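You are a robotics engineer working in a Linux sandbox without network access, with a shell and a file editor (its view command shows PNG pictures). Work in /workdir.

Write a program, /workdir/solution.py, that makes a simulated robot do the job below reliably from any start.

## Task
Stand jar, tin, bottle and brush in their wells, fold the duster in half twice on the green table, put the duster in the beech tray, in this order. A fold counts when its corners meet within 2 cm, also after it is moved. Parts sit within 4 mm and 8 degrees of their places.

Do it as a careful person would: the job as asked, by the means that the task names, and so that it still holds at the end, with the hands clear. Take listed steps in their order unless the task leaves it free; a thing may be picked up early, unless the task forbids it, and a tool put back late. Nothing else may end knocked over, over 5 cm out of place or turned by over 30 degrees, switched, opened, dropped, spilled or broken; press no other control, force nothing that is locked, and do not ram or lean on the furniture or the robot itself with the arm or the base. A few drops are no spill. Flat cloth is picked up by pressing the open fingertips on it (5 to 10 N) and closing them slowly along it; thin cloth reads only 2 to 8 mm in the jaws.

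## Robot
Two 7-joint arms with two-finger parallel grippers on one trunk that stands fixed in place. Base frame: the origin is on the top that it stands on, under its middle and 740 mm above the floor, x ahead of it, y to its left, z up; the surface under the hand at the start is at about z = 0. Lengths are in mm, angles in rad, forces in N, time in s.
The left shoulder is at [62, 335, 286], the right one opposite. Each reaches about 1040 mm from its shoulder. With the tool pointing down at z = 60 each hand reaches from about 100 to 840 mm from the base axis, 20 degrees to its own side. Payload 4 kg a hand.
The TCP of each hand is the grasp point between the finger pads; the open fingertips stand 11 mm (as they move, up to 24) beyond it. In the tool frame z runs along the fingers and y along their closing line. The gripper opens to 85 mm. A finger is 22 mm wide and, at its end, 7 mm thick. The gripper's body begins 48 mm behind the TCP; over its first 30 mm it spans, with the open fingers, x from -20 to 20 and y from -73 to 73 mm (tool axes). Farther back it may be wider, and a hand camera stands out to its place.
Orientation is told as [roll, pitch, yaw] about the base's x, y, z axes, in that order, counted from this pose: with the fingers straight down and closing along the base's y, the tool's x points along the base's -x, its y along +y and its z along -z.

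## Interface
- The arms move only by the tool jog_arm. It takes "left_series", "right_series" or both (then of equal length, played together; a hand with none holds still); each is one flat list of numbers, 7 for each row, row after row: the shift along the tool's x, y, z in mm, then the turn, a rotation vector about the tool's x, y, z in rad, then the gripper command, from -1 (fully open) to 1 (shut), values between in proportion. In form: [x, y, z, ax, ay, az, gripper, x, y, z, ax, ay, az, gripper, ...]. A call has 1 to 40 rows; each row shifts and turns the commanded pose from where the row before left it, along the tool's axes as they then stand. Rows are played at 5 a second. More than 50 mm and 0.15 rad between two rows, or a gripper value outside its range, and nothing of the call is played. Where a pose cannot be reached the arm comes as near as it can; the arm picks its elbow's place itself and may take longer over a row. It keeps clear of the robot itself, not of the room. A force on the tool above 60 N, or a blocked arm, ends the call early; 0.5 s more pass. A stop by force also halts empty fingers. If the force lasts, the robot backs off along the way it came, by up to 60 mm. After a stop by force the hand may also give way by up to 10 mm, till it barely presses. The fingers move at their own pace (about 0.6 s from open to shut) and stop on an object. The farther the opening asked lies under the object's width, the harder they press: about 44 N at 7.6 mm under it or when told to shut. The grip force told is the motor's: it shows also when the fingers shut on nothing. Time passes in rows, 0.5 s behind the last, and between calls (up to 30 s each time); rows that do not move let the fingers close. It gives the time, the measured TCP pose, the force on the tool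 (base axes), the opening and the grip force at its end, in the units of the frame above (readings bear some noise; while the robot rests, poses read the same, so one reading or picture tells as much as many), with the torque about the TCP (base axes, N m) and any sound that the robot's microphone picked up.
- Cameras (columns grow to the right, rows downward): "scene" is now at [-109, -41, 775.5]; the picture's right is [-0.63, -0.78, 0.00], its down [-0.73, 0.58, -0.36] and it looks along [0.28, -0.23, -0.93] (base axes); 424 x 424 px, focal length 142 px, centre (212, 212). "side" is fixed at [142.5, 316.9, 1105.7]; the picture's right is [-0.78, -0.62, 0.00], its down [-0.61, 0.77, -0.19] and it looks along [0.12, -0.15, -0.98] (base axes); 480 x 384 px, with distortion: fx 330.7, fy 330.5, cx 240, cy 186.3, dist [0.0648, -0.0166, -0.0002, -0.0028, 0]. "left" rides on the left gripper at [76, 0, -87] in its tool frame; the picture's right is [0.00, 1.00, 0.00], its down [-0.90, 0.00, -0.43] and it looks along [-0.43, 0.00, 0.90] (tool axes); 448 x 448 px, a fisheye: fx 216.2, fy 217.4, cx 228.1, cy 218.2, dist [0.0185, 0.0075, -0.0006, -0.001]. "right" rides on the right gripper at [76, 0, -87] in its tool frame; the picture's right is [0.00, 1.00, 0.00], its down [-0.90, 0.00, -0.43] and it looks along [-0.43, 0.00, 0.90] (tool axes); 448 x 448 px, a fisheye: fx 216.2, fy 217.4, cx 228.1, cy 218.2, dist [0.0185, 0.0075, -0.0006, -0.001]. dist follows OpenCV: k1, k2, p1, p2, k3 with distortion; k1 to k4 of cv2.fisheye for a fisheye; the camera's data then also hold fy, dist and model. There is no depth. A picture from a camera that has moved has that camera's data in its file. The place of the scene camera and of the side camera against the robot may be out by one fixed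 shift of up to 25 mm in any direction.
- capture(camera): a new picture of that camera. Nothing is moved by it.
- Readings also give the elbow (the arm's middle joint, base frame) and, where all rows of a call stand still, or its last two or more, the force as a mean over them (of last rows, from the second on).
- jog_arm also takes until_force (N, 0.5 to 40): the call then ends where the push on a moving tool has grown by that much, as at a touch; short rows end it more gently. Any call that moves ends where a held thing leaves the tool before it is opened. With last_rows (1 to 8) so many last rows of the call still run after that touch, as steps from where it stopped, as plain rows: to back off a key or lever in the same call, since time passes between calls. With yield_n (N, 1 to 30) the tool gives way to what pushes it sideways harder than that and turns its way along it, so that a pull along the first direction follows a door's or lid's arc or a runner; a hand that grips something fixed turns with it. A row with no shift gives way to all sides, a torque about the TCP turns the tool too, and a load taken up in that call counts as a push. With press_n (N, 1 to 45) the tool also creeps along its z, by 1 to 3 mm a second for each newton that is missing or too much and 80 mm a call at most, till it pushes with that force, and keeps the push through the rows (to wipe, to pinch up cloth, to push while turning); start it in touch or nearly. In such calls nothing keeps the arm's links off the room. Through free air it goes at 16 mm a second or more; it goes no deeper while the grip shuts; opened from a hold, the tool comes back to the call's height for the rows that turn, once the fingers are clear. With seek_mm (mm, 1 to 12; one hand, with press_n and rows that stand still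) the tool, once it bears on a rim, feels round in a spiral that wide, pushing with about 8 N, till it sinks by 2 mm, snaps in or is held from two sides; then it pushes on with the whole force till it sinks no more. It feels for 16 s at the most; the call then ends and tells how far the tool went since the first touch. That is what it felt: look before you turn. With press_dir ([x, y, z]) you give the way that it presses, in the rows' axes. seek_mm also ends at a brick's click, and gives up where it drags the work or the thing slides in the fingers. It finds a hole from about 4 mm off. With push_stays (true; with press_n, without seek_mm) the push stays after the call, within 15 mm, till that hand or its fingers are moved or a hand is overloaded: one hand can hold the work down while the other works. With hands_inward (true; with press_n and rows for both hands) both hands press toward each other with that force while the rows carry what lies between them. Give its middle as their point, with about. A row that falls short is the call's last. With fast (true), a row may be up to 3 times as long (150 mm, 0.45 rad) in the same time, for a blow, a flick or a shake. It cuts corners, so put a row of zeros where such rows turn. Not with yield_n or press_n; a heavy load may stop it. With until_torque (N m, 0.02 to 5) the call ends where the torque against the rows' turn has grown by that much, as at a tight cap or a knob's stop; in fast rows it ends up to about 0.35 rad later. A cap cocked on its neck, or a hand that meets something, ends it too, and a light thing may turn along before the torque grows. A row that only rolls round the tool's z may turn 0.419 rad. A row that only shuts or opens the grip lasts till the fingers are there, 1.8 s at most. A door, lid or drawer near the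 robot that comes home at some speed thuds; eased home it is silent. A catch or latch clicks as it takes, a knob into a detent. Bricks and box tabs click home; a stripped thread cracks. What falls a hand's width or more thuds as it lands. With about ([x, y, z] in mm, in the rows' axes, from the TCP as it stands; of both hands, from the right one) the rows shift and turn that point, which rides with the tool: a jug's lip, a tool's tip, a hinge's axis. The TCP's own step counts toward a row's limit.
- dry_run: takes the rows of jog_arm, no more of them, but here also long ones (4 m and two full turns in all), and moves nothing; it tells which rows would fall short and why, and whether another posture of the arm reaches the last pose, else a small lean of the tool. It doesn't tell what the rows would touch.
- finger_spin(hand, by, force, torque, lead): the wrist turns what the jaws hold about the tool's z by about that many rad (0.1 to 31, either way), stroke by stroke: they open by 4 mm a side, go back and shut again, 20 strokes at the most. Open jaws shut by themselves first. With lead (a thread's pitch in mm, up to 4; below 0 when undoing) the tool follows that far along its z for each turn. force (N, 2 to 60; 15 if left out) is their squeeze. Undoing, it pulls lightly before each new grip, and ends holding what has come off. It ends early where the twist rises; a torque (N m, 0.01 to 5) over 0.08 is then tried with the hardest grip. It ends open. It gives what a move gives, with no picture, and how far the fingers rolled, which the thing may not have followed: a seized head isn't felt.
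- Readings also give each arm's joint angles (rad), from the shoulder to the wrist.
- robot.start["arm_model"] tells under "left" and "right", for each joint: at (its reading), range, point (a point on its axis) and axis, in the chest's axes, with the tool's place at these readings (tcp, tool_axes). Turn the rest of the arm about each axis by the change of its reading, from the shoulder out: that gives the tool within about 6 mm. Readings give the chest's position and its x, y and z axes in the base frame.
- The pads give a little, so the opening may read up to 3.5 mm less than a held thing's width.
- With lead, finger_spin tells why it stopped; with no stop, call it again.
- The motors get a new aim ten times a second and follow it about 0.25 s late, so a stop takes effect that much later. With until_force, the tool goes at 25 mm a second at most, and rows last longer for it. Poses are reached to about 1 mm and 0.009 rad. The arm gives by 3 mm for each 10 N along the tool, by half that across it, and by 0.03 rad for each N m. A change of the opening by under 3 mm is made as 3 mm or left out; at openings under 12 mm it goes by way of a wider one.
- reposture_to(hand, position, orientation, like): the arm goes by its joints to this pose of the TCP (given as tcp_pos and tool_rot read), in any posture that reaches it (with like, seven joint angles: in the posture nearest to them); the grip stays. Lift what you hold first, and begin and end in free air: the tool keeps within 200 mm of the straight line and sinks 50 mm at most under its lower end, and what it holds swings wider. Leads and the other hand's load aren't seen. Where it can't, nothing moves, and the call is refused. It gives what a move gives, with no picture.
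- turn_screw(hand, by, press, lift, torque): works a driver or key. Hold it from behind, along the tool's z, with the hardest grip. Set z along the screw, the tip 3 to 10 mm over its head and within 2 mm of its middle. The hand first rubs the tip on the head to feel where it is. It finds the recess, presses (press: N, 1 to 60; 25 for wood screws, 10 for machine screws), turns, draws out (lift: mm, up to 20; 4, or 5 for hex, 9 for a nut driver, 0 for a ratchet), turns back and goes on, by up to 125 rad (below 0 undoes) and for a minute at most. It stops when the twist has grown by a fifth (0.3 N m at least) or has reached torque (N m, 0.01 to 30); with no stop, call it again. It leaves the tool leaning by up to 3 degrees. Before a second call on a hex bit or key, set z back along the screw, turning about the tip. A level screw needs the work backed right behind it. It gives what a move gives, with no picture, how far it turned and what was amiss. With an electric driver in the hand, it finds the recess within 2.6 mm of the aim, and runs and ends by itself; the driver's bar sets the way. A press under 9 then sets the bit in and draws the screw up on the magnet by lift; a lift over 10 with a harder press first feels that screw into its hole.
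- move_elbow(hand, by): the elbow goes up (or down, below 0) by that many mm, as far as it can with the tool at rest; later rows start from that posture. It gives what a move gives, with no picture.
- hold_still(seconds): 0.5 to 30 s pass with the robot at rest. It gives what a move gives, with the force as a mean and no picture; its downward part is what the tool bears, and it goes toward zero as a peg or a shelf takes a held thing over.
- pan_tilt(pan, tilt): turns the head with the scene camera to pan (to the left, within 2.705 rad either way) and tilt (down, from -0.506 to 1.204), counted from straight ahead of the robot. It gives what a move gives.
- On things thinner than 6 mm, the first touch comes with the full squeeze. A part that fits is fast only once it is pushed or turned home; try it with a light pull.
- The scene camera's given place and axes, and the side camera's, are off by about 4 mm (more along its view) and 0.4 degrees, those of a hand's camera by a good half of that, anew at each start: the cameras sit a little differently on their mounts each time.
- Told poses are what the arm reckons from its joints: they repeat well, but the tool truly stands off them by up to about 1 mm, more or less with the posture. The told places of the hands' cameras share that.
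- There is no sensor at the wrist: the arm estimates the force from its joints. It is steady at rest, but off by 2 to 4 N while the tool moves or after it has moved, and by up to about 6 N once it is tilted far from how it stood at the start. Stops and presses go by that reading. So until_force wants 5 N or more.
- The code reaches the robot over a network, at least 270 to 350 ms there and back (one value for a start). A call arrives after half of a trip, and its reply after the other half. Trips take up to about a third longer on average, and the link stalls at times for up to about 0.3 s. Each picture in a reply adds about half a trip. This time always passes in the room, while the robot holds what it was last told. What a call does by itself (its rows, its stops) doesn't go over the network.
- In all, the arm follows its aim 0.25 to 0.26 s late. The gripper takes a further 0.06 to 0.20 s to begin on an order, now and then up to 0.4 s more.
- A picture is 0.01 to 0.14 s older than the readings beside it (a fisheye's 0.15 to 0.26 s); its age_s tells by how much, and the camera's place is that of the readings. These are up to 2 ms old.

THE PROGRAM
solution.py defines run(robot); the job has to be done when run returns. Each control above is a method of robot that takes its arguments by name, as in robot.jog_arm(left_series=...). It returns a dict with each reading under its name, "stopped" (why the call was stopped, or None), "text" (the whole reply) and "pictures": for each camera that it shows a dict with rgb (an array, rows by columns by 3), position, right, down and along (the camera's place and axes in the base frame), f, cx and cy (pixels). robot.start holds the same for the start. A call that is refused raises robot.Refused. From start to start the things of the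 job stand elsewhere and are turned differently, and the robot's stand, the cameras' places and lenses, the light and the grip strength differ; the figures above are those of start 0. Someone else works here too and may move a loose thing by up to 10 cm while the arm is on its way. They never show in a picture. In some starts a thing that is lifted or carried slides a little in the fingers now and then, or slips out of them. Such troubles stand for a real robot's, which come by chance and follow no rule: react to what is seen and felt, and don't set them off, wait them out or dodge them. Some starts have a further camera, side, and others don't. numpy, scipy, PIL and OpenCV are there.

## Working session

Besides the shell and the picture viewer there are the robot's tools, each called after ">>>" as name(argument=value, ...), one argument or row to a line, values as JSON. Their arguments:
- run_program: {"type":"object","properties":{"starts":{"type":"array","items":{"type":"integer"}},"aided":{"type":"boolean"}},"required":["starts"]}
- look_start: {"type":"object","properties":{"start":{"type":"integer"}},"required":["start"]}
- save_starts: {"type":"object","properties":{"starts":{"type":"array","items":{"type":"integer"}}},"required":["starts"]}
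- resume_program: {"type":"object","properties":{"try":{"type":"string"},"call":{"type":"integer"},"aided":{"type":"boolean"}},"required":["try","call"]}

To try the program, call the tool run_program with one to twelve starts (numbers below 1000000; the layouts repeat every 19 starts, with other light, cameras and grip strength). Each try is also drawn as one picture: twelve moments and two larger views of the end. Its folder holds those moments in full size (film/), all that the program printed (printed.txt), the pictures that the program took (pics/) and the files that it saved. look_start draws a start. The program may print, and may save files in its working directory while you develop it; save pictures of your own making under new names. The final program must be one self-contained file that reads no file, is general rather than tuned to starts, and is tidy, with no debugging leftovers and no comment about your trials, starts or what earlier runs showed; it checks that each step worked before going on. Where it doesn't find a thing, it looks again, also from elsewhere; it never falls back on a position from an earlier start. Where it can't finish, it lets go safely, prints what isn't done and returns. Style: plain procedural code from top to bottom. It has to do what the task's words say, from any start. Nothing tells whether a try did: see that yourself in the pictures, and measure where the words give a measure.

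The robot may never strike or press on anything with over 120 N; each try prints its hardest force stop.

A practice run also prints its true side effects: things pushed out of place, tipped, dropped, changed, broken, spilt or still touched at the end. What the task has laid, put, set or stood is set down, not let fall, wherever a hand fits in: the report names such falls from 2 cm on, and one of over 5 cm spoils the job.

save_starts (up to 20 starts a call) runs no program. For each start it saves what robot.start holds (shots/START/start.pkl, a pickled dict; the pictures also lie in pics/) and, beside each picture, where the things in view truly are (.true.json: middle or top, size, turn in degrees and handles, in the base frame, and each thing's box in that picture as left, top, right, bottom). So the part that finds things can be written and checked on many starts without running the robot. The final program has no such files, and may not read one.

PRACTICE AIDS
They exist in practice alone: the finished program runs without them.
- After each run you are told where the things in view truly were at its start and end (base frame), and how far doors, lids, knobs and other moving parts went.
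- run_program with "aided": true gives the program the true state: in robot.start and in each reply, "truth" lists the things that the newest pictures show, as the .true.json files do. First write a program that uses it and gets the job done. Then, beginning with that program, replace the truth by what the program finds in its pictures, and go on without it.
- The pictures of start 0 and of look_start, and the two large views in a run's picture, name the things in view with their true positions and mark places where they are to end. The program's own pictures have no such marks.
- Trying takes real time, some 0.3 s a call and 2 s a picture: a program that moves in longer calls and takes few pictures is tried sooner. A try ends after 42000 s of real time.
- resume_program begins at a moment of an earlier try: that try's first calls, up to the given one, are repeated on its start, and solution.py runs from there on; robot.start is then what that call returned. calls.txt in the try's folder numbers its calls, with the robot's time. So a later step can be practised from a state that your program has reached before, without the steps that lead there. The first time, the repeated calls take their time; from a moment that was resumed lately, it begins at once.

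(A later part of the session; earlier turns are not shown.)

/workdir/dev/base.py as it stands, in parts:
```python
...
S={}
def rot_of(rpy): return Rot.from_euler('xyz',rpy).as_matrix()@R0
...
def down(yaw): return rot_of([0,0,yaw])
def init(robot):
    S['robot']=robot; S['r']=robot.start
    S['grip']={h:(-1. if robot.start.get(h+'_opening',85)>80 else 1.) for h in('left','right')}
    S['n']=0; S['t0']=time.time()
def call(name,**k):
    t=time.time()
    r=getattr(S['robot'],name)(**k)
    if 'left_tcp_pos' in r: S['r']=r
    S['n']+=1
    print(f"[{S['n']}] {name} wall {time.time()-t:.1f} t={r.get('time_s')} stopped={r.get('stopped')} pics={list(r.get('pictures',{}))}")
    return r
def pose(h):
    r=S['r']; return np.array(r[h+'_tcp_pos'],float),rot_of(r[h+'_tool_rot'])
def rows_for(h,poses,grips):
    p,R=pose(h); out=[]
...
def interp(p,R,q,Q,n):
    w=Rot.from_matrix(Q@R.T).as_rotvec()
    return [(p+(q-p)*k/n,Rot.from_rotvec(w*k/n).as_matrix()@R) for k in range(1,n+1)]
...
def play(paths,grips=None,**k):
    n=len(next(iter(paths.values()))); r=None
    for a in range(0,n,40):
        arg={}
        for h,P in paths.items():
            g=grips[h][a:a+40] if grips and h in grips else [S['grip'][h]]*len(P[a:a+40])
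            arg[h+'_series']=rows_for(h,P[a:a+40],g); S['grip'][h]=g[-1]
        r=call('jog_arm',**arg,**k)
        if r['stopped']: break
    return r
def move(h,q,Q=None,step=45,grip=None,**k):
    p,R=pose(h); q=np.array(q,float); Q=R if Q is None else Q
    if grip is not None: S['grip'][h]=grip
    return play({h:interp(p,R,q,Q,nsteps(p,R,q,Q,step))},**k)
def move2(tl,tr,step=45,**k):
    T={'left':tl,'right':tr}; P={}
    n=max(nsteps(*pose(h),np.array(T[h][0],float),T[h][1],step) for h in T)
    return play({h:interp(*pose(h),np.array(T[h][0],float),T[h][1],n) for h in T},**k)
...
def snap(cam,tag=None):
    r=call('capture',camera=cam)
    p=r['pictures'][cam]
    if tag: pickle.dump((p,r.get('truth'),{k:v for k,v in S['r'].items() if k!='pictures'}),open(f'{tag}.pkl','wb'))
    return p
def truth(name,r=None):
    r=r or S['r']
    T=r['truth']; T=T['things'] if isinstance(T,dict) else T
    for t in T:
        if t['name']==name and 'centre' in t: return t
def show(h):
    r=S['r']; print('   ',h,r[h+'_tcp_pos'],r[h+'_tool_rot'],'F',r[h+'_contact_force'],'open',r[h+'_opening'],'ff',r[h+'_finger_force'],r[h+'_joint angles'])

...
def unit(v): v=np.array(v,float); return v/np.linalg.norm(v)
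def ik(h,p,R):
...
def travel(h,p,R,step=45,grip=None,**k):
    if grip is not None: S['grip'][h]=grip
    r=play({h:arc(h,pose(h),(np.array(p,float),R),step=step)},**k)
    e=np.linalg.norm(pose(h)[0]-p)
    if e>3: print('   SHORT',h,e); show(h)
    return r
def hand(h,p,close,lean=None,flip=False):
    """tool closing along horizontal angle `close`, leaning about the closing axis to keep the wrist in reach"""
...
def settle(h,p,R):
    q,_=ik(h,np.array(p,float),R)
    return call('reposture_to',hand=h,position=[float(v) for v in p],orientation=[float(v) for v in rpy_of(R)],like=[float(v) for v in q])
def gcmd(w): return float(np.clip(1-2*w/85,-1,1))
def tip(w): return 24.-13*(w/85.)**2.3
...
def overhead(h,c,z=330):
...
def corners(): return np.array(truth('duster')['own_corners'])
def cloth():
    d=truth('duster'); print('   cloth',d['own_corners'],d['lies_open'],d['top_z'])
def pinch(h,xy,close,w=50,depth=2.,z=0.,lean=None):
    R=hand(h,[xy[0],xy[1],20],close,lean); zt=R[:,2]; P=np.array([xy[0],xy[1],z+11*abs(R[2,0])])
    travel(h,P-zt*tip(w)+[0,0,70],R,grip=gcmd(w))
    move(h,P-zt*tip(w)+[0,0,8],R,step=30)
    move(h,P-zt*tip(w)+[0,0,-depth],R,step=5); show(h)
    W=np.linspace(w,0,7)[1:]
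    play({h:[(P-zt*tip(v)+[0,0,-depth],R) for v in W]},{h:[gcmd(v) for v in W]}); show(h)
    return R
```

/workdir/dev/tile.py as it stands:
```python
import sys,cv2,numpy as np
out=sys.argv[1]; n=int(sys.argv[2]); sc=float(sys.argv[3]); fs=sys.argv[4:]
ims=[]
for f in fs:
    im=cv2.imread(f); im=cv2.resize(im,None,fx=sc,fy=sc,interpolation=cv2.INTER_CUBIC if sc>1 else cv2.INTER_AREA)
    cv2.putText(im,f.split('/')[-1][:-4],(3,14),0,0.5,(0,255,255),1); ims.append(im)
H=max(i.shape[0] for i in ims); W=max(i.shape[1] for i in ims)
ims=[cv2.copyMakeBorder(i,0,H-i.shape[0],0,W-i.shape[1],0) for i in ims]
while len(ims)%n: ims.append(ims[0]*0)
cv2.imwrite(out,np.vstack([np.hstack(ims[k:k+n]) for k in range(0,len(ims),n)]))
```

View /workdir/out/t.png

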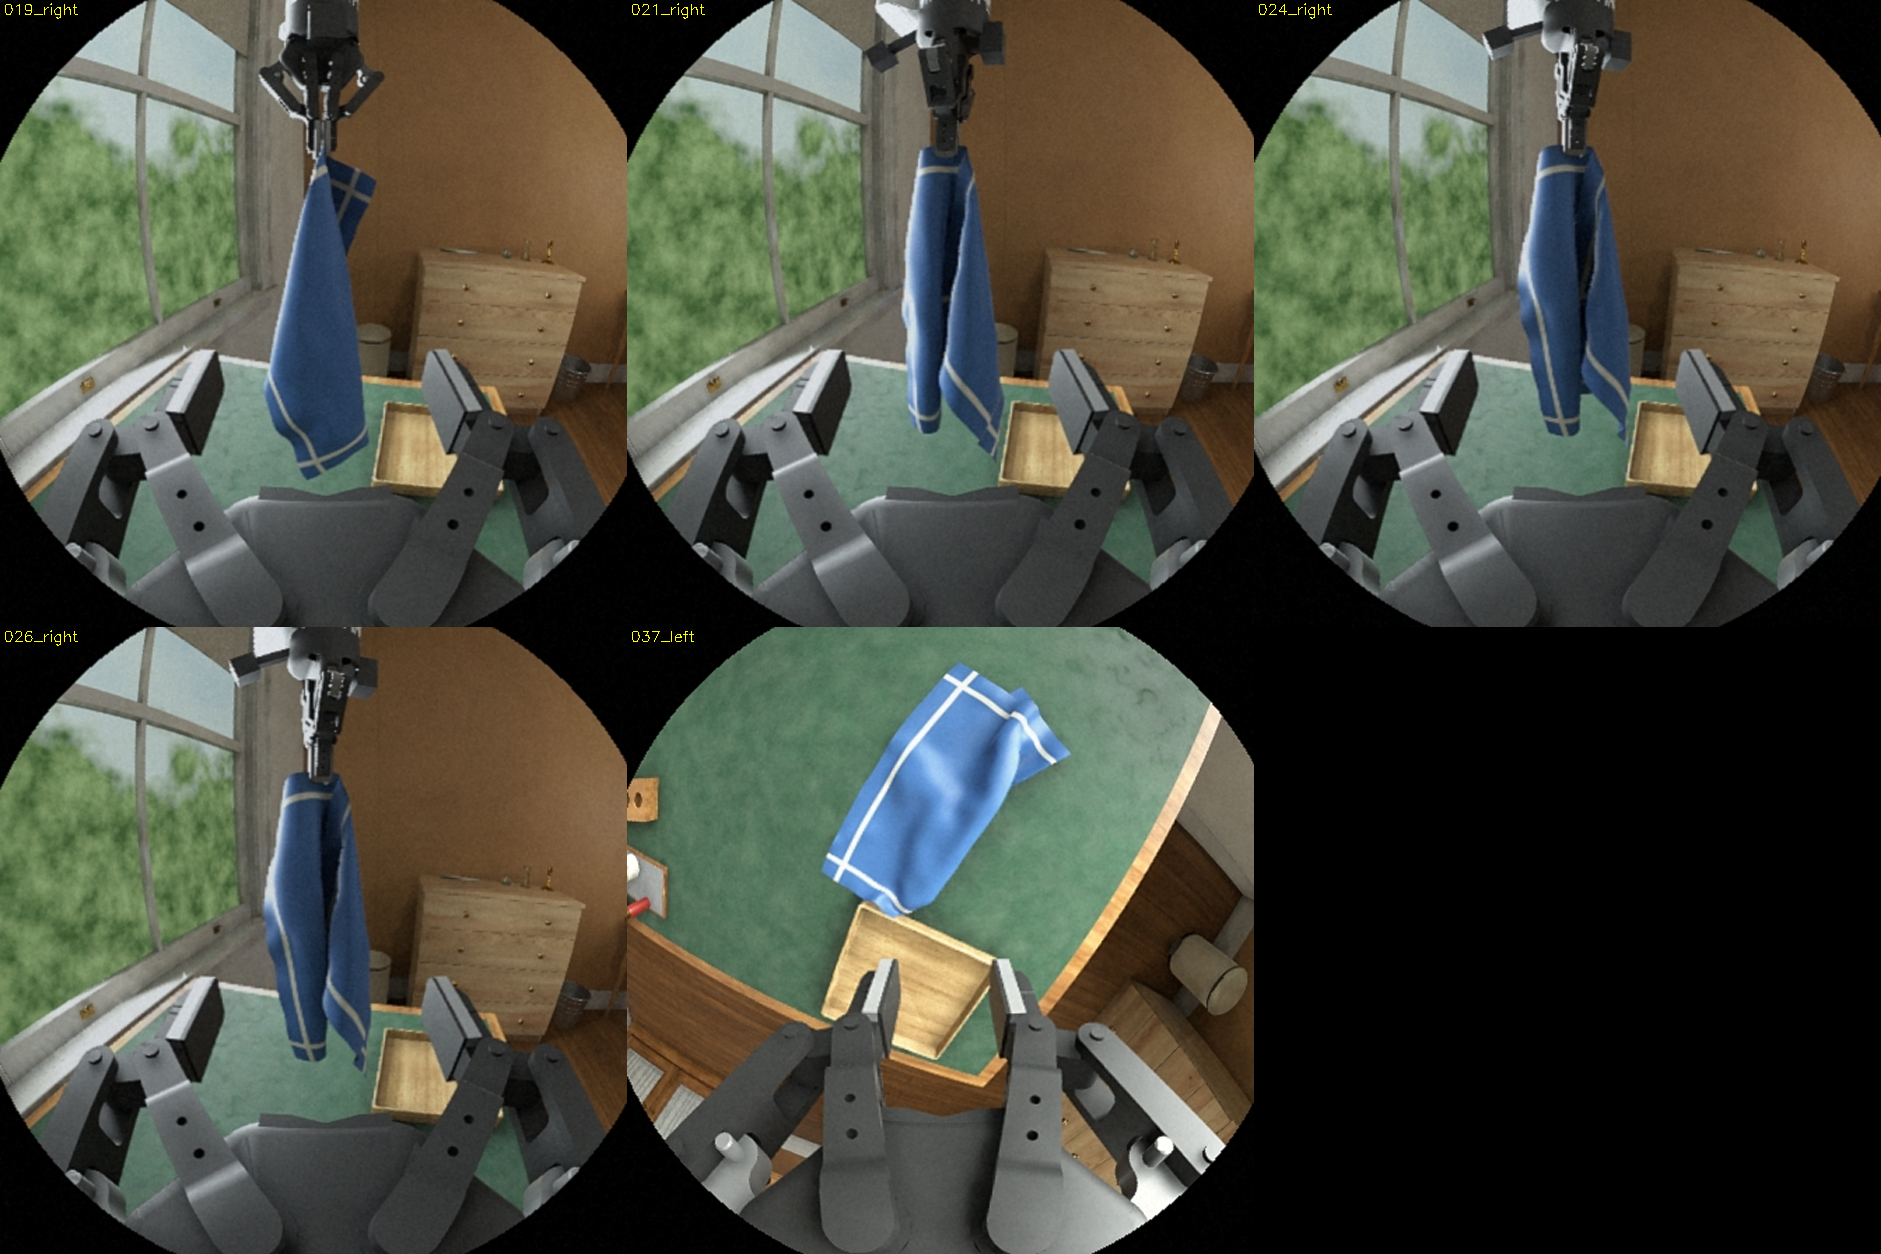

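```bash
cd /workdir; python3 - <<'E'
s=open('dev/base.py').read()
a=s.index('def pinch(')
s=s[:a]+'''def pinch(h,xy,close,w=40,depth=2.,z=0.,lean=None,W=None):
    R=hand(h,[xy[0],xy[1],20],close,lean); zt=R[:,2]; P=np.array([xy[0],xy[1],z+11*abs(R[2,0])])
    travel(h,P-zt*tip(w)+[0,0,70],R,grip=gcmd(w))
    p=P-zt*tip(w)
    play({h:interp(*pose(h),p+[0,0,8],R,2)+interp(p+[0,0,8],R,p-[0,0,depth],R,2)}); show(h)
    W=W or [w*.66,w*.35,0]
    play({h:[(P-zt*tip(v)+[0,0,-depth],R) for v in W]},{h:[gcmd(v) for v in W]}); show(h)
    return R
'''
open('dev/base.py','w').write(s)
E
cat > dev/e4.py <<'E'
def run(robot):
    init(robot)
    S['r']=call('hold_still',seconds=0.5); S['grip']={'left':gcmd(40),'right':-1.}
    snap('left'); C=corners()
    e=unit((C[2]-C[1])[:2]); n=np.array([-e[1],e[0]]); a=math.atan2(e[1],e[0])
    Rl=pinch('left',C[1][:2]+e*16+n*14,a,w=40); snap('left'); cloth()
    Rr=pinch('right',C[2][:2]-e*16+n*14,a,w=40); snap('right'); cloth()
    pl,pr=pose('left')[0],pose('right')[0]
    N=np.append(n,0)
    move2((pl+[0,0,150]+N*60,Rl),(pr+[0,0,150]+N*60,Rr),step=35); cloth(); show('left'); show('right')
    move2((pl+[0,0,320]+N*100,Rl),(pr+[0,0,320]+N*100,Rr),step=35); cloth(); show('left'); show('right')
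    snap('left'); snap('right'); snap('side')
    move2((pl+[0,0,260]+N*130,Rl),(pr+[0,0,260]+N*130,Rr),step=35); cloth(); show('left'); show('right')
    move2((pl+[0,0,20]-N*150,Rl),(pr+[0,0,20]-N*150,Rr),step=30); cloth(); show('left'); show('right')
    snap('left'); snap('right')
    play({h:[pose(h)] for h in('left','right')},{h:[gcmd(40)] for h in('left','right')}); cloth()
    move2((pl+[0,0,120]-N*150,Rl),(pr+[0,0,120]-N*150,Rr)); cloth()
    travel('right',[300,-60,330],down(np.pi))
    h='left'
    travel(h,*overhead(h,truth('duster')['centre'],300)); snap(h,'a6'); cloth()
E
cat dev/base.py dev/e4.py > solution.py; cat runs/005_start9/calls.txt | tail -n 3
```

```text
26 64.6 s jog_arm
27 66.2 s jog_arm
28 66.5 s capture
```

>>> resume_program(
  try="runs/005_start9",
  call=27,
  aided=true,
)

```text
start 9: the program ran to its end; ended at 105 s after 24 calls; force stops 0; side effects: none; picture: runs/006_start9/film.png
truly, at the start (base frame, mm): oak holder middle [246.0, 18.0, 14.0], turned 58.0 degrees; beeswax jar middle [361.0, -27.0, 35.0], turned 114.0 degrees; polish tin middle [276.0, -83.0, 43.0], turned -30.0 degrees; oil bottle middle [410.0, -137.0, 15.0], turned -135.0 degrees; stubby brush middle [435.0, -33.0, 53.0], turned -133.0 degrees; duster middle [639.0, 600.0, 24.0], its own corners [[613.0, 649.0, 6.0], [717.0, 640.0, 4.0], [720.0, 562.0, 1.0], [525.0, 562.0, 11.0]], 20% lying open; green table top [230.0, 209.0, 0.0], turned 45.0 degrees; beech tray top [736.0, 378.0, 4.0], turned 44.0 degrees; polish board middle [371.0, -46.0, 4.0], turned 45.0 degrees; beech tray middle [736.0, 378.0, 13.0], turned 44.0 degrees
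truly, at the end (base frame, mm): oak holder middle [246.0, 18.0, 14.0], turned 58.0 degrees; beeswax jar middle [361.0, -27.0, 35.0], turned 114.0 degrees; polish tin middle [276.0, -83.0, 43.0], turned -30.0 degrees; oil bottle middle [410.0, -137.0, 15.0], turned -135.0 degrees; stubby brush middle [435.0, -33.0, 53.0], turned -133.0 degrees; duster middle [419.0, 525.0, 11.0], its own corners [[355.0, 657.0, 1.0], [245.0, 492.0, 1.0], [371.0, 464.0, 1.0], [484.0, 553.0, 12.0]], 41% lying open; green table top [230.0, 209.0, 0.0], turned 45.0 degrees; beech tray top [736.0, 378.0, 4.0], turned 44.0 degrees; polish board middle [371.0, -46.0, 4.0], turned 45.0 degrees
348.0, 1.0], [516.0, 541.0, 16.0]] 0.44 81.0
    left [403.7, 603.0, 94.6] [0.0, -0.002, -2.517] F [0.6, 0.0, -1.9] open 2.5 ff 34.8 [-0.944, 0.621, -0.4, 1.822, 0.332, 0.766, -0.255]
    right [553.3, 370.3, 93.9] [0.003, 0.588, -2.517] F [1.9, 0.7, -1.0] open 0.0 ff 28.4 [1.051, 1.208, 0.051, 0.63, 0.265, 0.778, -0.562]
[12] jog_arm wall 10.1 t=88.3 stopped=None pics=[]
   cloth [[362.0, 653.0, 1.0], [424.0, 617.0, 196.0], [397.0, 449.0, 1.0], [503.0, 558.0, 15.0]] 0.35 207.0
    left [432.5, 623.3, 220.5] [0.0, -0.002, -2.517] F [1.7, 0.3, -2.7] open 2.5 ff 35.4 [-0.955, 0.51, -0.445, 1.525, 0.232, 1.161, -0.157]
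    right [573.3, 385.4, 189.4] [-0.003, 0.599, -2.519] F [1.4, 2.6, -1.5] open 0.0 ff 28.5 [1.025, 1.325, 0.044, 0.063, 0.19, 1.201, -0.421]
[13] capture wall 1.8 t=None stopped=None pics=['left']
[14] capture wall 1.9 t=None stopped=None pics=['right']
[15] capture wall 1.9 t=None stopped=None pics=['side']
[16] jog_arm wall 5.9 t=91.2 stopped=None pics=[]
   cloth [[355.0, 657.0, 1.0], [438.0, 626.0, 212.0], [389.0, 469.0, 1.0], [501.0, 565.0, 10.0]] 0.35 222.0
    left [446.9, 632.8, 236.1] [0.0, -0.002, -2.518] F [0.7, -0.5, -1.0] open 2.5 ff 35.0 [-0.935, 0.532, -0.438, 1.431, 0.232, 1.23, -0.15]
    right [574.5, 385.6, 192.0] [-0.005, 0.6, -2.519] F [1.0, 2.3, -0.7] open 0.0 ff 28.0 [1.023, 1.34, 0.042, 0.021, 0.188, 1.225, -0.414]
[17] jog_arm wall 12.8 t=95.2 stopped=None pics=[]
   cloth [[355.0, 657.0, 1.0], [251.0, 493.0, 21.0], [370.0, 464.0, 1.0], [483.0, 552.0, 14.0]] 0.4 50.0
    left [260.1, 499.2, 45.0] [0.0, -0.002, -2.518] F [-0.4, -0.8, -1.5] open 2.5 ff 34.6 [-0.874, 0.487, -0.216, 2.435, 0.415, 0.251, -0.346]
    right [407.1, 268.3, 46.8] [-0.003, 0.602, -2.518] F [0.4, 2.2, -1.3] open 0.0 ff 27.6 [1.374, 0.932, 0.34, 1.536, 0.291, 0.202, -0.885]
[18] capture wall 1.8 t=None stopped=None pics=['left']
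[19] capture wall 2.1 t=None stopped=None pics=['right']
[20] jog_arm wall 5.5 t=98.2 stopped=None pics=[]
   cloth [[355.0, 657.0, 1.0], [245.0, 492.0, 1.0], [371.0, 464.0, 1.0], [484.0, 553.0, 12.0]] 0.41 48.0
[21] jog_arm wall 1.6 t=99.7 stopped=None pics=[]
   cloth [[355.0, 657.0, 1.0], [245.0, 492.0, 1.0], [371.0, 464.0, 1.0], [484.0, 553.0, 12.0]] 0.41 48.0
[22] jog_arm wall 1.7 t=102.2 stopped=None pics=[]
[23] jog_arm wall 1.2 t=104.0 stopped=None pics=[]
[24] capture wall 0.9 t=None stopped=None pics=['left']
   cloth [[355.0, 657.0, 1.0], [245.0, 492.0, 1.0], [371.0, 464.0, 1.0], [484.0, 553.0, 12.0]] 0.41 48.0
```

```bash
cd /workdir; d=$(ls -d runs/* | tail -n 1); cat $d/printed.txt | cut -c1-200; p=$d/pics; python3 dev/tile.py out/t.png 3 1.3 $(ls $p/*.png | grep -v 000_| tail -n 9)
```

```text
[1] hold_still wall 0.8 t=67.5 stopped=None pics=[]
[2] capture wall 1.0 t=None stopped=None pics=['left']
[3] jog_arm wall 2.6 t=72.0 stopped=None pics=[]
[4] jog_arm wall 2.2 t=73.6 stopped=None pics=[]
    left [379.2, 585.6, 23.6] [0.003, 0.002, -2.517] F [-1.1, -1.3, 7.2] open 40.3 ff 0.7 [-0.906, 0.716, -0.323, 1.976, 0.428, 0.515, -0.344]
[5] jog_arm wall 6.8 t=75.6 stopped=None pics=[]
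    left [381.5, 585.6, 25.6] [-0.001, 0.009, -2.519] F [1.2, -3.2, 13.5] open 2.5 ff 35.0 [-0.895, 0.709, -0.316, 1.979, 0.431, 0.51, -0.351]
[6] capture wall 1.9 t=None stopped=None pics=['left']
   cloth [[407.0, 651.0, 1.0], [372.0, 579.0, 1.0], [514.0, 343.0, 1.0], [515.0, 540.0, 16.0]] 0.47 37.0
[7] jog_arm wall 14.1 t=79.3 stopped=None pics=[]
[8] jog_arm wall 5.1 t=80.9 stopped=None pics=[]
    right [531.0, 354.8, 25.8] [0.0, 0.613, -2.515] F [1.2, 1.0, 4.7] open 40.0 ff 0.3 [1.1, 1.208, 0.12, 0.887, 0.3, 0.515, -0.686]
[9] jog_arm wall 10.2 t=83.6 stopped=None pics=[]
    right [528.4, 356.3, 27.1] [-0.005, 0.602, -2.518] F [0.9, 3.2, 6.9] open 0.0 ff 27.7 [1.098, 1.208, 0.11, 0.873, 0.295, 0.532, -0.677]
[10] capture wall 2.0 t=None stopped=None pics=['right']
   cloth [[407.0, 651.0, 1.0], [372.0, 579.0, 1.0], [512.0, 338.0, 1.0], [514.0, 539.0, 18.0]] 0.47 36.0
[11] jog_arm wall 6.1 t=85.5 stopped=stopped in row 3 (right hand): the held thing left the tool; the commanded pose is now the measured one pics=[]
   cloth [[407.0, 652.0, 1.0], [395.0, 596.0, 70.0], [496.0, 348.0, 1.0], [516.0, 541.0, 16.0]] 0.44 81.0
    left [403.7, 603.0, 94.6] [0.0, -0.002, -2.517] F [0.6, 0.0, -1.9] open 2.5 ff 34.8 [-0.944, 0.621, -0.4, 1.822, 0.332, 0.766, -0.255]
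    right [553.3, 370.3, 93.9] [0.003, 0.588, -2.517] F [1.9, 0.7, -1.0] open 0.0 ff 28.4 [1.051, 1.208, 0.051, 0.63, 0.265, 0.778, -0.562]
[12] jog_arm wall 10.1 t=88.3 stopped=None pics=[]
   cloth [[362.0, 653.0, 1.0], [424.0, 617.0, 196.0], [397.0, 449.0, 1.0], [503.0, 558.0, 15.0]] 0.35 207.0
    left [432.5, 623.3, 220.5] [0.0, -0.002, -2.517] F [1.7, 0.3, -2.7] open 2.5 ff 35.4 [-0.955, 0.51, -0.445, 1.525, 0.232, 1.161, -0.157]
    right [573.3, 385.4, 189.4] [-0.003, 0.599, -2.519] F [1.4, 2.6, -1.5] open 0.0 ff 28.5 [1.025, 1.325, 0.044, 0.063, 0.19, 1.201, -0.421]
[13] capture wall 1.8 t=None stopped=None pics=['left']
[14] capture wall 1.9 t=None stopped=None pics=['right']
[15] capture wall 1.9 t=None stopped=None pics=['side']
[16] jog_arm wall 5.9 t=91.2 stopped=None pics=[]
   cloth [[355.0, 657.0, 1.0], [438.0, 626.0, 212.0], [389.0, 469.0, 1.0], [501.0, 565.0, 10.0]] 0.35 222.0
    left [446.9, 632.8, 236.1] [0.0, -0.002, -2.518] F [0.7, -0.5, -1.0] open 2.5 ff 35.0 [-0.935, 0.532, -0.438, 1.431, 0.232, 1.23, -0.15]
    right [574.5, 385.6, 192.0] [-0.005, 0.6, -2.519] F [1.0, 2.3, -0.7] open 0.0 ff 28.0 [1.023, 1.34, 0.042, 0.021, 0.188, 1.225, -0.414]
[17] jog_arm wall 12.8 t=95.2 stopped=None pics=[]
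   cloth [[355.0, 657.0, 1.0], [251.0, 493.0, 21.0], [370.0, 464.0, 1.0], [483.0, 552.0, 14.0]] 0.4 50.0
    left [260.1, 499.2, 45.0] [0.0, -0.002, -2.518] F [-0.4, -0.8, -1.5] open 2.5 ff 34.6 [-0.874, 0.487, -0.216, 2.435, 0.415, 0.251, -0.346]
    right [407.1, 268.3, 46.8] [-0.003, 0.602, -2.518] F [0.4, 2.2, -1.3] open 0.0 ff 27.6 [1.374, 0.932, 0.34, 1.536, 0.291, 0.202, -0.885]
[18] capture wall 1.8 t=None stopped=None pics=['left']
[19] capture wall 2.1 t=None stopped=None pics=['right']
[20] jog_arm wall 5.5 t=98.2 stopped=None pics=[]
   cloth [[355.0, 657.0, 1.0], [245.0, 492.0, 1.0], [371.0, 464.0, 1.0], [484.0, 553.0, 12.0]] 0.41 48.0
[21] jog_arm wall 1.6 t=99.7 stopped=None pics=[]
   cloth [[355.0, 657.0, 1.0], [245.0, 492.0, 1.0], [371.0, 464.0, 1.0], [484.0, 553.0, 12.0]] 0.41 48.0
[22] jog_arm wall 1.7 t=102.2 stopped=None pics=[]
[23] jog_arm wall 1.2 t=104.0 stopped=None pics=[]
[24] capture wall 0.9 t=None stopped=None pics=['left']
   cloth [[355.0, 657.0, 1.0], [245.0, 492.0, 1.0], [371.0, 464.0, 1.0], [484.0, 553.0, 12.0]] 0.41 48.0
```

View /workdir/out/t.png

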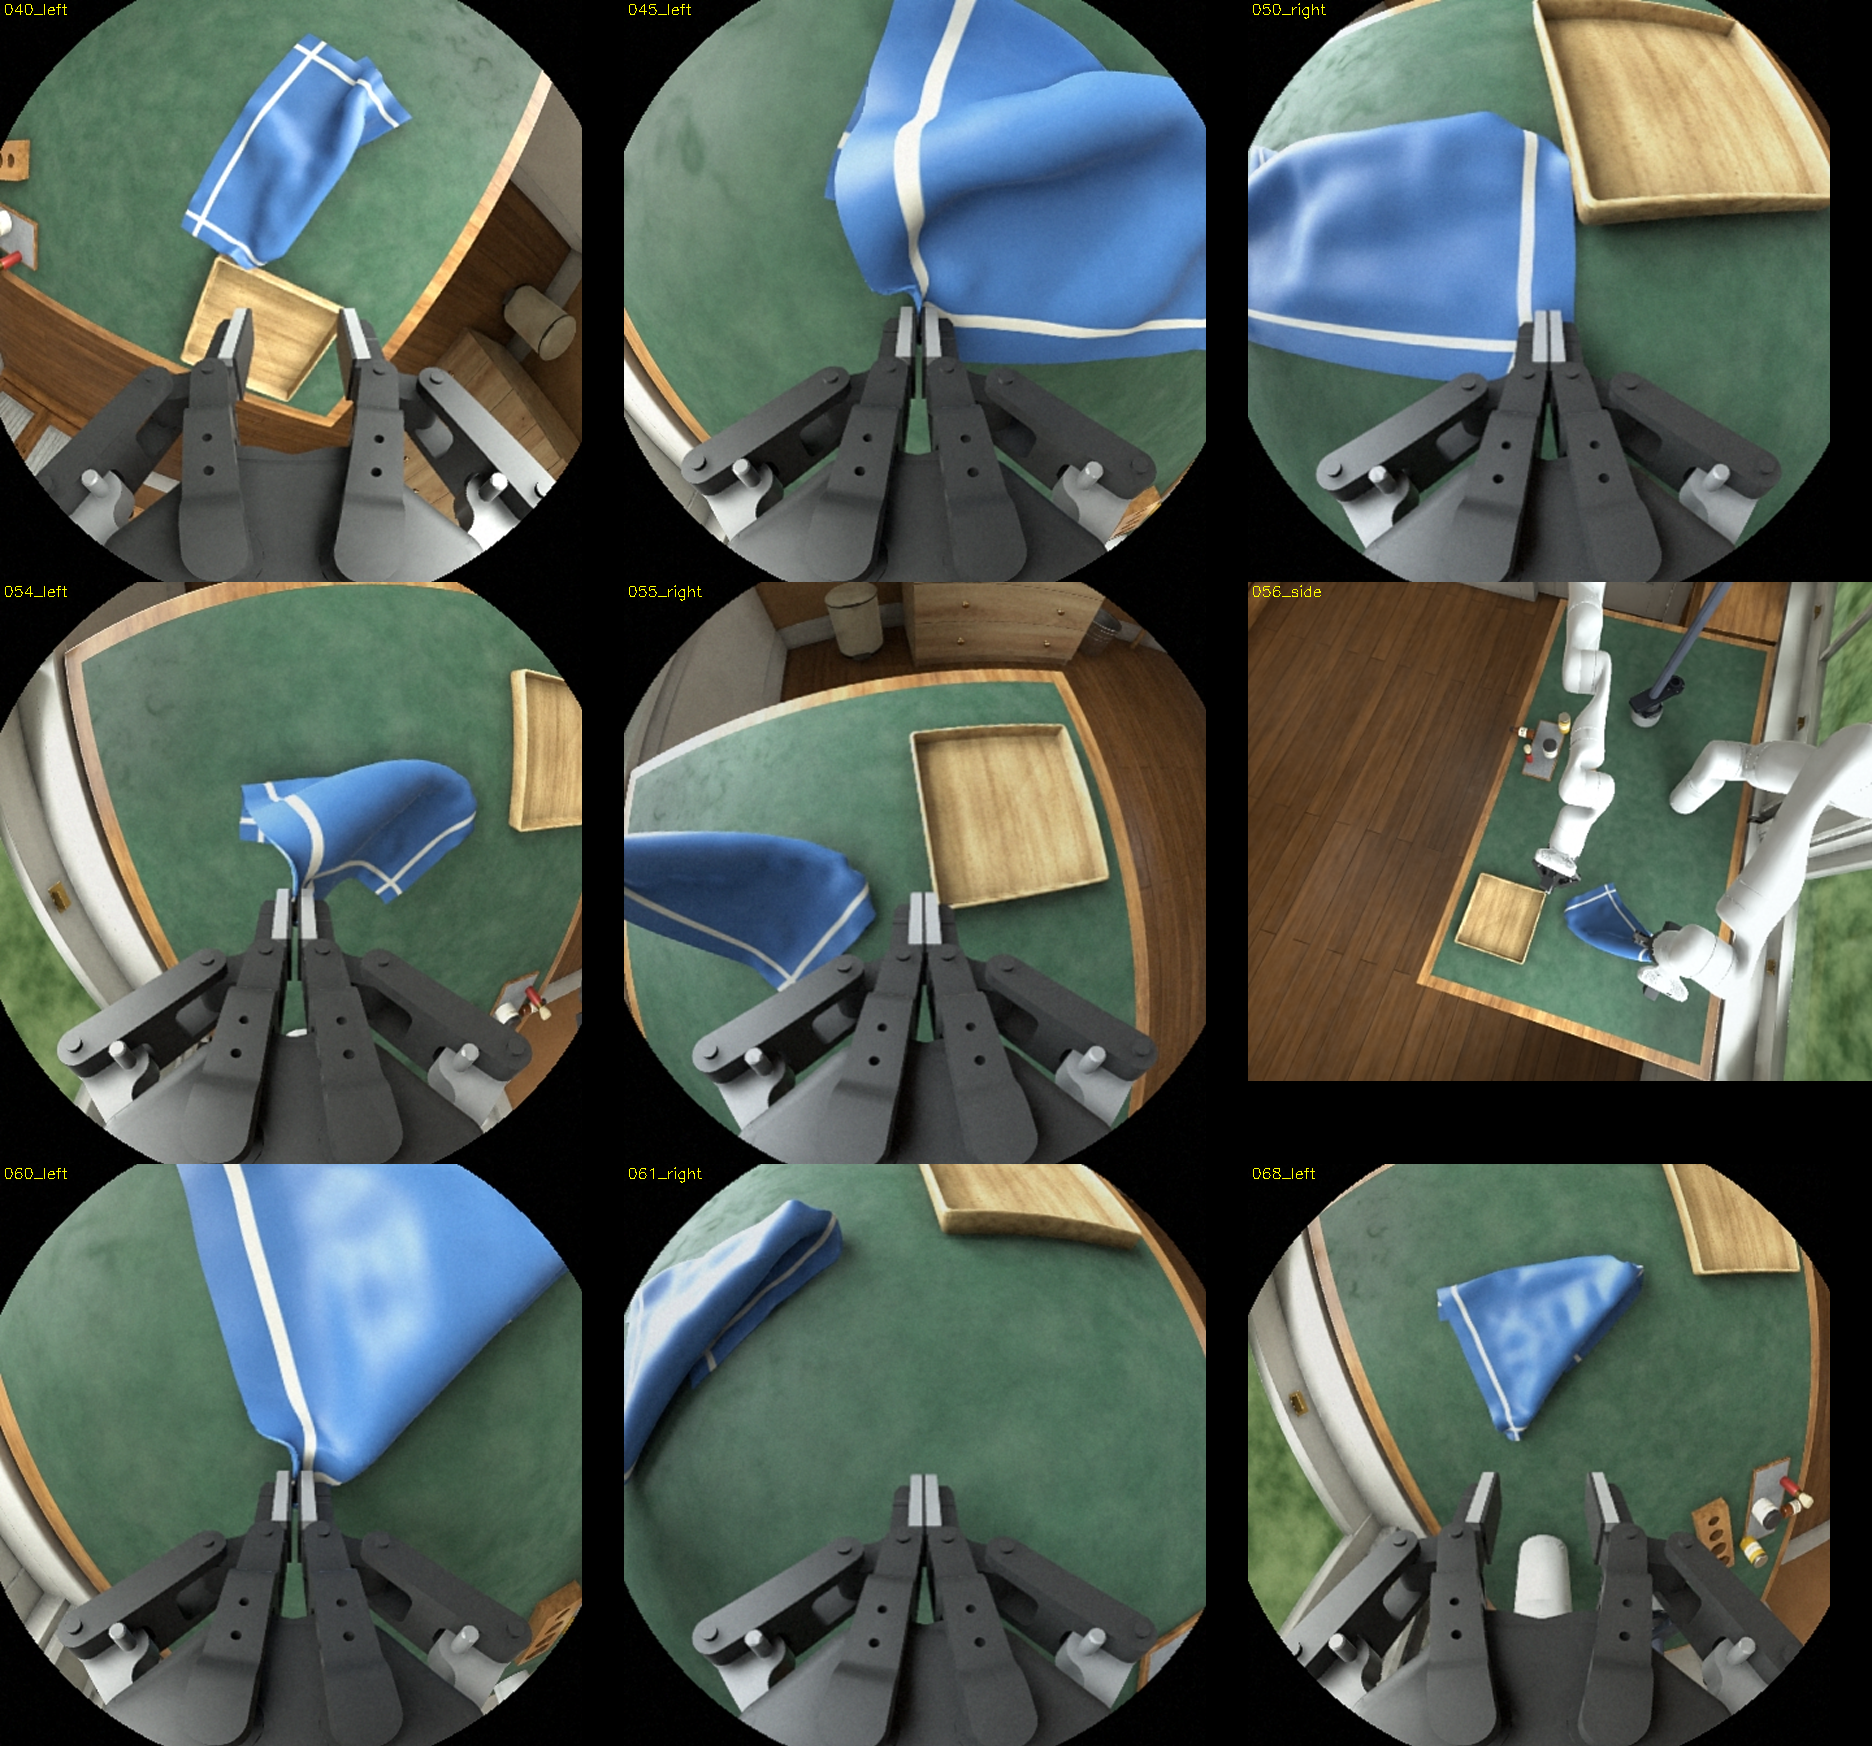

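```bash
cd /workdir; cat >> dev/base.py <<'E'
def look(h='left',z=260,tag=None):
    travel(h,*overhead(h,truth('duster')['centre'],z)); p=snap(h,tag); cloth(); return p
def tipmove(h,xy,z,R=None,step=30):
    R=pose(h)[1] if R is None else R
    return move(h,np.array([xy[0],xy[1],z])-R[:,2]*24,R,step=step)
def release(h,w=30,up=60):
    p,R=pose(h)
    play({h:[(p,R),(p+[0,0,up/2],R),(p+[0,0,up],R)]},{h:[gcmd(w)]*3})
def resume(robot):
    init(robot); r=call('hold_still',seconds=0.5)
    S['grip']={h:(1. if r[h+'_opening']<9 else gcmd(r[h+'_opening'])) for h in('left','right')}
E
cat > dev/e5.py <<'E'
def run(robot):
    resume(robot); h='left'
    snap('left'); C=corners()
    e=unit((C[2]-C[1])[:2]); n=np.array([-e[1],e[0]]); a=math.atan2(n[1],n[0])
    m=(C[1]+C[2])[:2]/2+n*22
    R=pinch(h,m,a,w=36); snap(h); cloth()
    tipmove(h,m-n*20,25); cloth()
    d=unit([-.55,.3]); 
    tipmove(h,m-n*120,25,hand(h,list(m-n*120)+[40],a)); cloth(); show(h)
    tipmove(h,m-n*200,8,hand(h,list(m-n*200)+[40],a)); cloth(); show(h)
    release(h); look()
E
cat dev/base.py dev/e5.py > solution.py; cat > dev/last.sh <<'E'
cd /workdir; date; d=$(ls -d runs/* | tail -n 1); grep -v '^\[' $d/printed.txt | cut -c1-200 | tail -n ${3:-40}; p=$d/pics; python3 dev/tile.py out/t.png ${1:-3} ${2:-1.2} $(ls $p/*.png | grep -v 000_| tail -n 16)
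E
```

```text
(no output)
```

>>> resume_program(
  try="runs/005_start9",
  call=27,
  aided=true,
)

```text
start 9: the program ran to its end; ended at 92 s after 12 calls; force stops 0; side effects: none; picture: runs/007_start9/film.png
truly, at the start (base frame, mm): oak holder middle [246.0, 18.0, 14.0], turned 58.0 degrees; beeswax jar middle [361.0, -27.0, 35.0], turned 114.0 degrees; polish tin middle [276.0, -83.0, 43.0], turned -30.0 degrees; oil bottle middle [410.0, -137.0, 15.0], turned -135.0 degrees; stubby brush middle [435.0, -33.0, 53.0], turned -133.0 degrees; duster middle [639.0, 600.0, 24.0], its own corners [[613.0, 649.0, 6.0], [717.0, 640.0, 4.0], [720.0, 562.0, 1.0], [525.0, 562.0, 11.0]], 20% lying open; green table top [230.0, 209.0, 0.0], turned 45.0 degrees; beech tray top [736.0, 378.0, 4.0], turned 44.0 degrees; polish board middle [371.0, -46.0, 4.0], turned 45.0 degrees; beech tray middle [736.0, 378.0, 13.0], turned 44.0 degrees
truly, at the end (base frame, mm): oak holder middle [246.0, 18.0, 14.0], turned 58.0 degrees; beeswax jar middle [361.0, -27.0, 35.0], turned 114.0 degrees; polish tin middle [276.0, -83.0, 43.0], turned -30.0 degrees; oil bottle middle [410.0, -137.0, 15.0], turned -135.0 degrees; stubby brush middle [435.0, -33.0, 53.0], turned -133.0 degrees; duster middle [383.0, 439.0, 7.0], its own corners [[414.0, 649.0, 4.0], [194.0, 446.0, 3.0], [380.0, 226.0, 1.0], [452.0, 485.0, 14.0]], 72% lying open; green table top [230.0, 209.0, 0.0], turned 45.0 degrees; beech tray top [736.0, 378.0, 4.0], turned 44.0 degrees; polish board middle [371.0, -46.0, 4.0], turned 45.0 degrees
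[1] hold_still wall 0.8 t=67.5 stopped=None pics=[]
[2] capture wall 0.8 t=None stopped=None pics=['left']
[3] jog_arm wall 3.8 t=74.1 stopped=None pics=[]
[4] jog_arm wall 2.6 t=75.8 stopped=None pics=[]
    left [468.0, 479.3, 25.0] [-0.009, 0.0, 2.194] F [-0.4, -0.6, 8.2] open 36.3 ff 1.5 [-0.789, 0.836, -0.668, 1.888, 0.801, 0.7, 0.585]
[5] jog_arm wall 21.0 t=82.6 stopped=None pics=[]
    left [469.5, 478.9, 26.8] [-0.014, 0.0, 2.196] F [2.4, 0.8, 14.5] open 5.3 ff 4.8 [-0.785, 0.831, -0.667, 1.888, 0.799, 0.698, 0.581]
[6] capture wall 2.1 t=None stopped=None pics=['left']
   cloth [[407.0, 651.0, 1.0], [356.0, 583.0, 3.0], [535.0, 337.0, 1.0], [506.0, 531.0, 15.0]] 0.44 34.0
[7] jog_arm wall 7.1 t=84.8 stopped=None pics=[]
   cloth [[406.0, 650.0, 1.0], [344.0, 576.0, 3.0], [504.0, 324.0, 1.0], [495.0, 524.0, 16.0]] 0.48 36.0
[8] jog_arm wall 5.4 t=86.4 stopped=None pics=[]
   cloth [[406.0, 650.0, 1.0], [259.0, 503.0, 3.0], [428.0, 271.0, 1.0], [493.0, 516.0, 8.0]] 0.62 40.0
    left [368.5, 407.8, 49.3] [-0.002, 0.002, 2.195] F [0.4, 0.0, -1.0] open 1.9 ff 34.8 [-0.738, 0.625, -0.665, 2.25, 0.815, 0.517, 0.375]
[9] jog_arm wall 5.9 t=88.0 stopped=None pics=[]
   cloth [[413.0, 649.0, 5.0], [195.0, 446.0, 3.0], [379.0, 227.0, 1.0], [451.0, 484.0, 14.0]] 0.71 33.0
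    left [307.3, 356.2, 31.0] [-0.004, -0.251, 2.199] F [0.0, -0.1, -1.3] open 1.9 ff 35.3 [-0.251, 0.649, -0.504, 2.344, 0.906, 0.611, -0.101]
[10] jog_arm wall 3.3 t=89.6 stopped=None pics=[]
[11] jog_arm wall 1.2 t=91.4 stopped=None pics=[]
[12] capture wall 0.9 t=None stopped=None pics=['left']
   cloth [[414.0, 649.0, 4.0], [194.0, 446.0, 3.0], [380.0, 226.0, 1.0], [452.0, 485.0, 14.0]] 0.72 32.0
```

```bash
cd /workdir; bash dev/last.sh 3 1.1 0
```

```text
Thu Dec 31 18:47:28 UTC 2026
```

View /workdir/out/t.png

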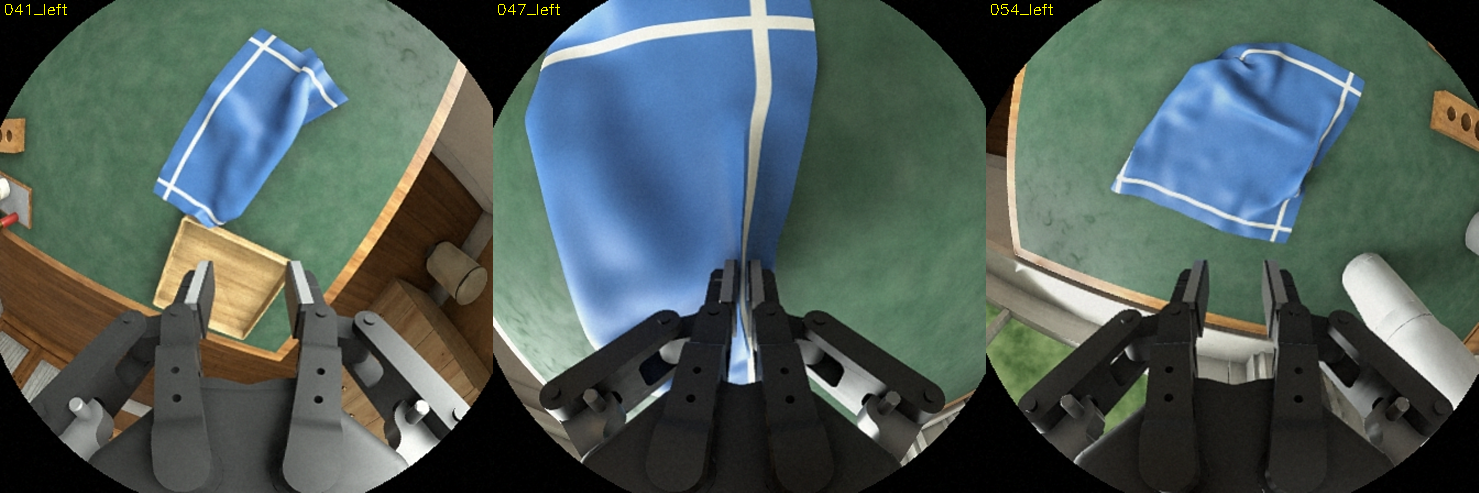

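```bash
cd /workdir; python3 - <<'E'
s=open('dev/base.py').read()
s=s.replace('''def pose(h):
    r=S['r']; return np.array(r[h+'_tcp_pos'],float),rot_of(r[h+'_tool_rot'])
''','''def meas(h):
    r=S['r']; return np.array(r[h+'_tcp_pos'],float),rot_of(r[h+'_tool_rot'])
def pose(h):
    return S['cmd'].get(h) or meas(h)
''')
s=s.replace("S['n']=0;","S['cmd']={}; S['n']=0;")
s=s.replace('''        r=call('jog_arm',**arg,**k)
''','''        r=call('jog_arm',**arg,**k)
        for h,P in paths.items():
            S['cmd'][h]=P[a:a+40][-1]
            if r['stopped'] or np.linalg.norm(meas(h)[0]-pose(h)[0])>10:
                print('   RESYNC',h,pose(h)[0]-meas(h)[0],[l for l in r['text'].split('\\n') if not l.startswith(('left_','right_','chest','head','time'))]); S['cmd'].pop(h)
''')
s=s.replace('''    q,_=ik(h,np.array(p,float),R)
''','''    q,_=ik(h,np.array(p,float),R); S['cmd'].pop(h,None)
''')
s=s.replace("e=np.linalg.norm(pose(h)[0]-p)","e=np.linalg.norm(meas(h)[0]-p)")
s=s.replace("print('   ',h,r[h+'_tcp_pos'],","print('   ',h,np.round(pose(h)[0],1),r[h+'_tcp_pos'],")
s=s.replace('''    print(f"[{S['n']}] {name} wall {time.time()-t:.1f} t={r.get('time_s')} stopped={r.get('stopped')} pics={list(r.get('pictures',{}))}")''','''    if S.get('v') or r.get('stopped'): print(f"[{S['n']}] {name} wall {time.time()-t:.1f} t={r.get('time_s')} stopped={r.get('stopped')}")''')
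s+='''
def project(cam,P):
    v=np.asarray(P,float)-cam['position']; x,y,z=v@cam['right'],v@cam['down'],v@cam['along']
    if cam.get('model')=='fisheye':
        r=np.hypot(x,y)+1e-9; t=np.arctan2(r,z); k=cam['dist']; t2=t*t
        d=t*(1+t2*(k[0]+t2*(k[1]+t2*(k[2]+t2*k[3]))))/r
        return np.stack([cam['f']*x*d+cam['cx'],cam['fy']*y*d+cam['cy']],-1)
    return np.stack([cam['f']*x/z+cam['cx'],cam.get('fy',cam['f'])*y/z+cam['cy']],-1)
def ortho(cam,c,half=300,res=1.,z=0.):
    g=np.arange(half,-half,-res); X,Y=np.meshgrid(g+c[0],g+c[1],indexing='ij')
    uv=project(cam,np.stack([X,Y,X*0+z],-1)).astype(np.float32)
    return cv2.remap(cam['rgb'],uv[...,0],uv[...,1],cv2.INTER_CUBIC)
def save_ortho(cam,name):
    t=truth('duster'); c=np.round(np.array(t['centre'][:2])/50)*50; im=ortho(cam,c)[:,:,::-1].copy()
    for k,q in enumerate(t['own_corners']):
        u=(int(300-(q[1]-c[1])),int(300-(q[0]-c[0]))); cv2.circle(im,u,3,(0,0,255),-1); cv2.putText(im,str(k),u,0,.5,(0,0,255),2)
    for k in range(-250,251,50):
        cv2.putText(im,str(int(c[0]+k)),(0,304-k),0,.4,(0,255,255),1); cv2.putText(im,str(int(c[1]+k)),(290-k,595),0,.4,(0,255,255),1)
    cv2.imwrite(name+'.png',im)
def look(h='left',z=280,tag=None):
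    travel(h,*overhead(h,truth('duster')['centre'],z)); p=snap(h,tag); cloth(); S['k']=S.get('k',0)+1; save_ortho(p,f"o{S['k']:02d}"); return p
'''
open('dev/base.py','w').write(s)
E
cat > dev/last.sh <<'E'
cd /workdir; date; d=$(ls -d runs/* | tail -n 1); cat $d/printed.txt | cut -c1-200 | tail -n ${3:-0}; python3 dev/tile.py out/t.png ${1:-3} ${2:-1} $(ls $d/o*.png| tail -n 20)
E
cat > dev/e6.py <<'E'
def run(robot):
    resume(robot); h='left'; S['v']=1
    look(); C=corners()
    # fold between corner 3 and its proper place
    T=C[0]+C[2]-C[1]; o=unit((T-C[3])[:2]); m=(T+C[3])[:2]/2-o*30; a=math.atan2(o[1],o[0]); print(T,m)
    R=pinch(h,m,a,w=36); cloth()
    tipmove(h,m-o*10,130); cloth(); snap(h)
    tipmove(h,m+o*50,130); cloth(); snap(h)
    tipmove(h,m-o*10,40,step=20); cloth()
    tipmove(h,m-o*30,8,step=20); cloth()
    release(h); look()
E
cat dev/base.py dev/e6.py > solution.py; tail -n 2 runs/007_start9/calls.txt
```

```text
38 91.4 s jog_arm
39 91.8 s capture
```

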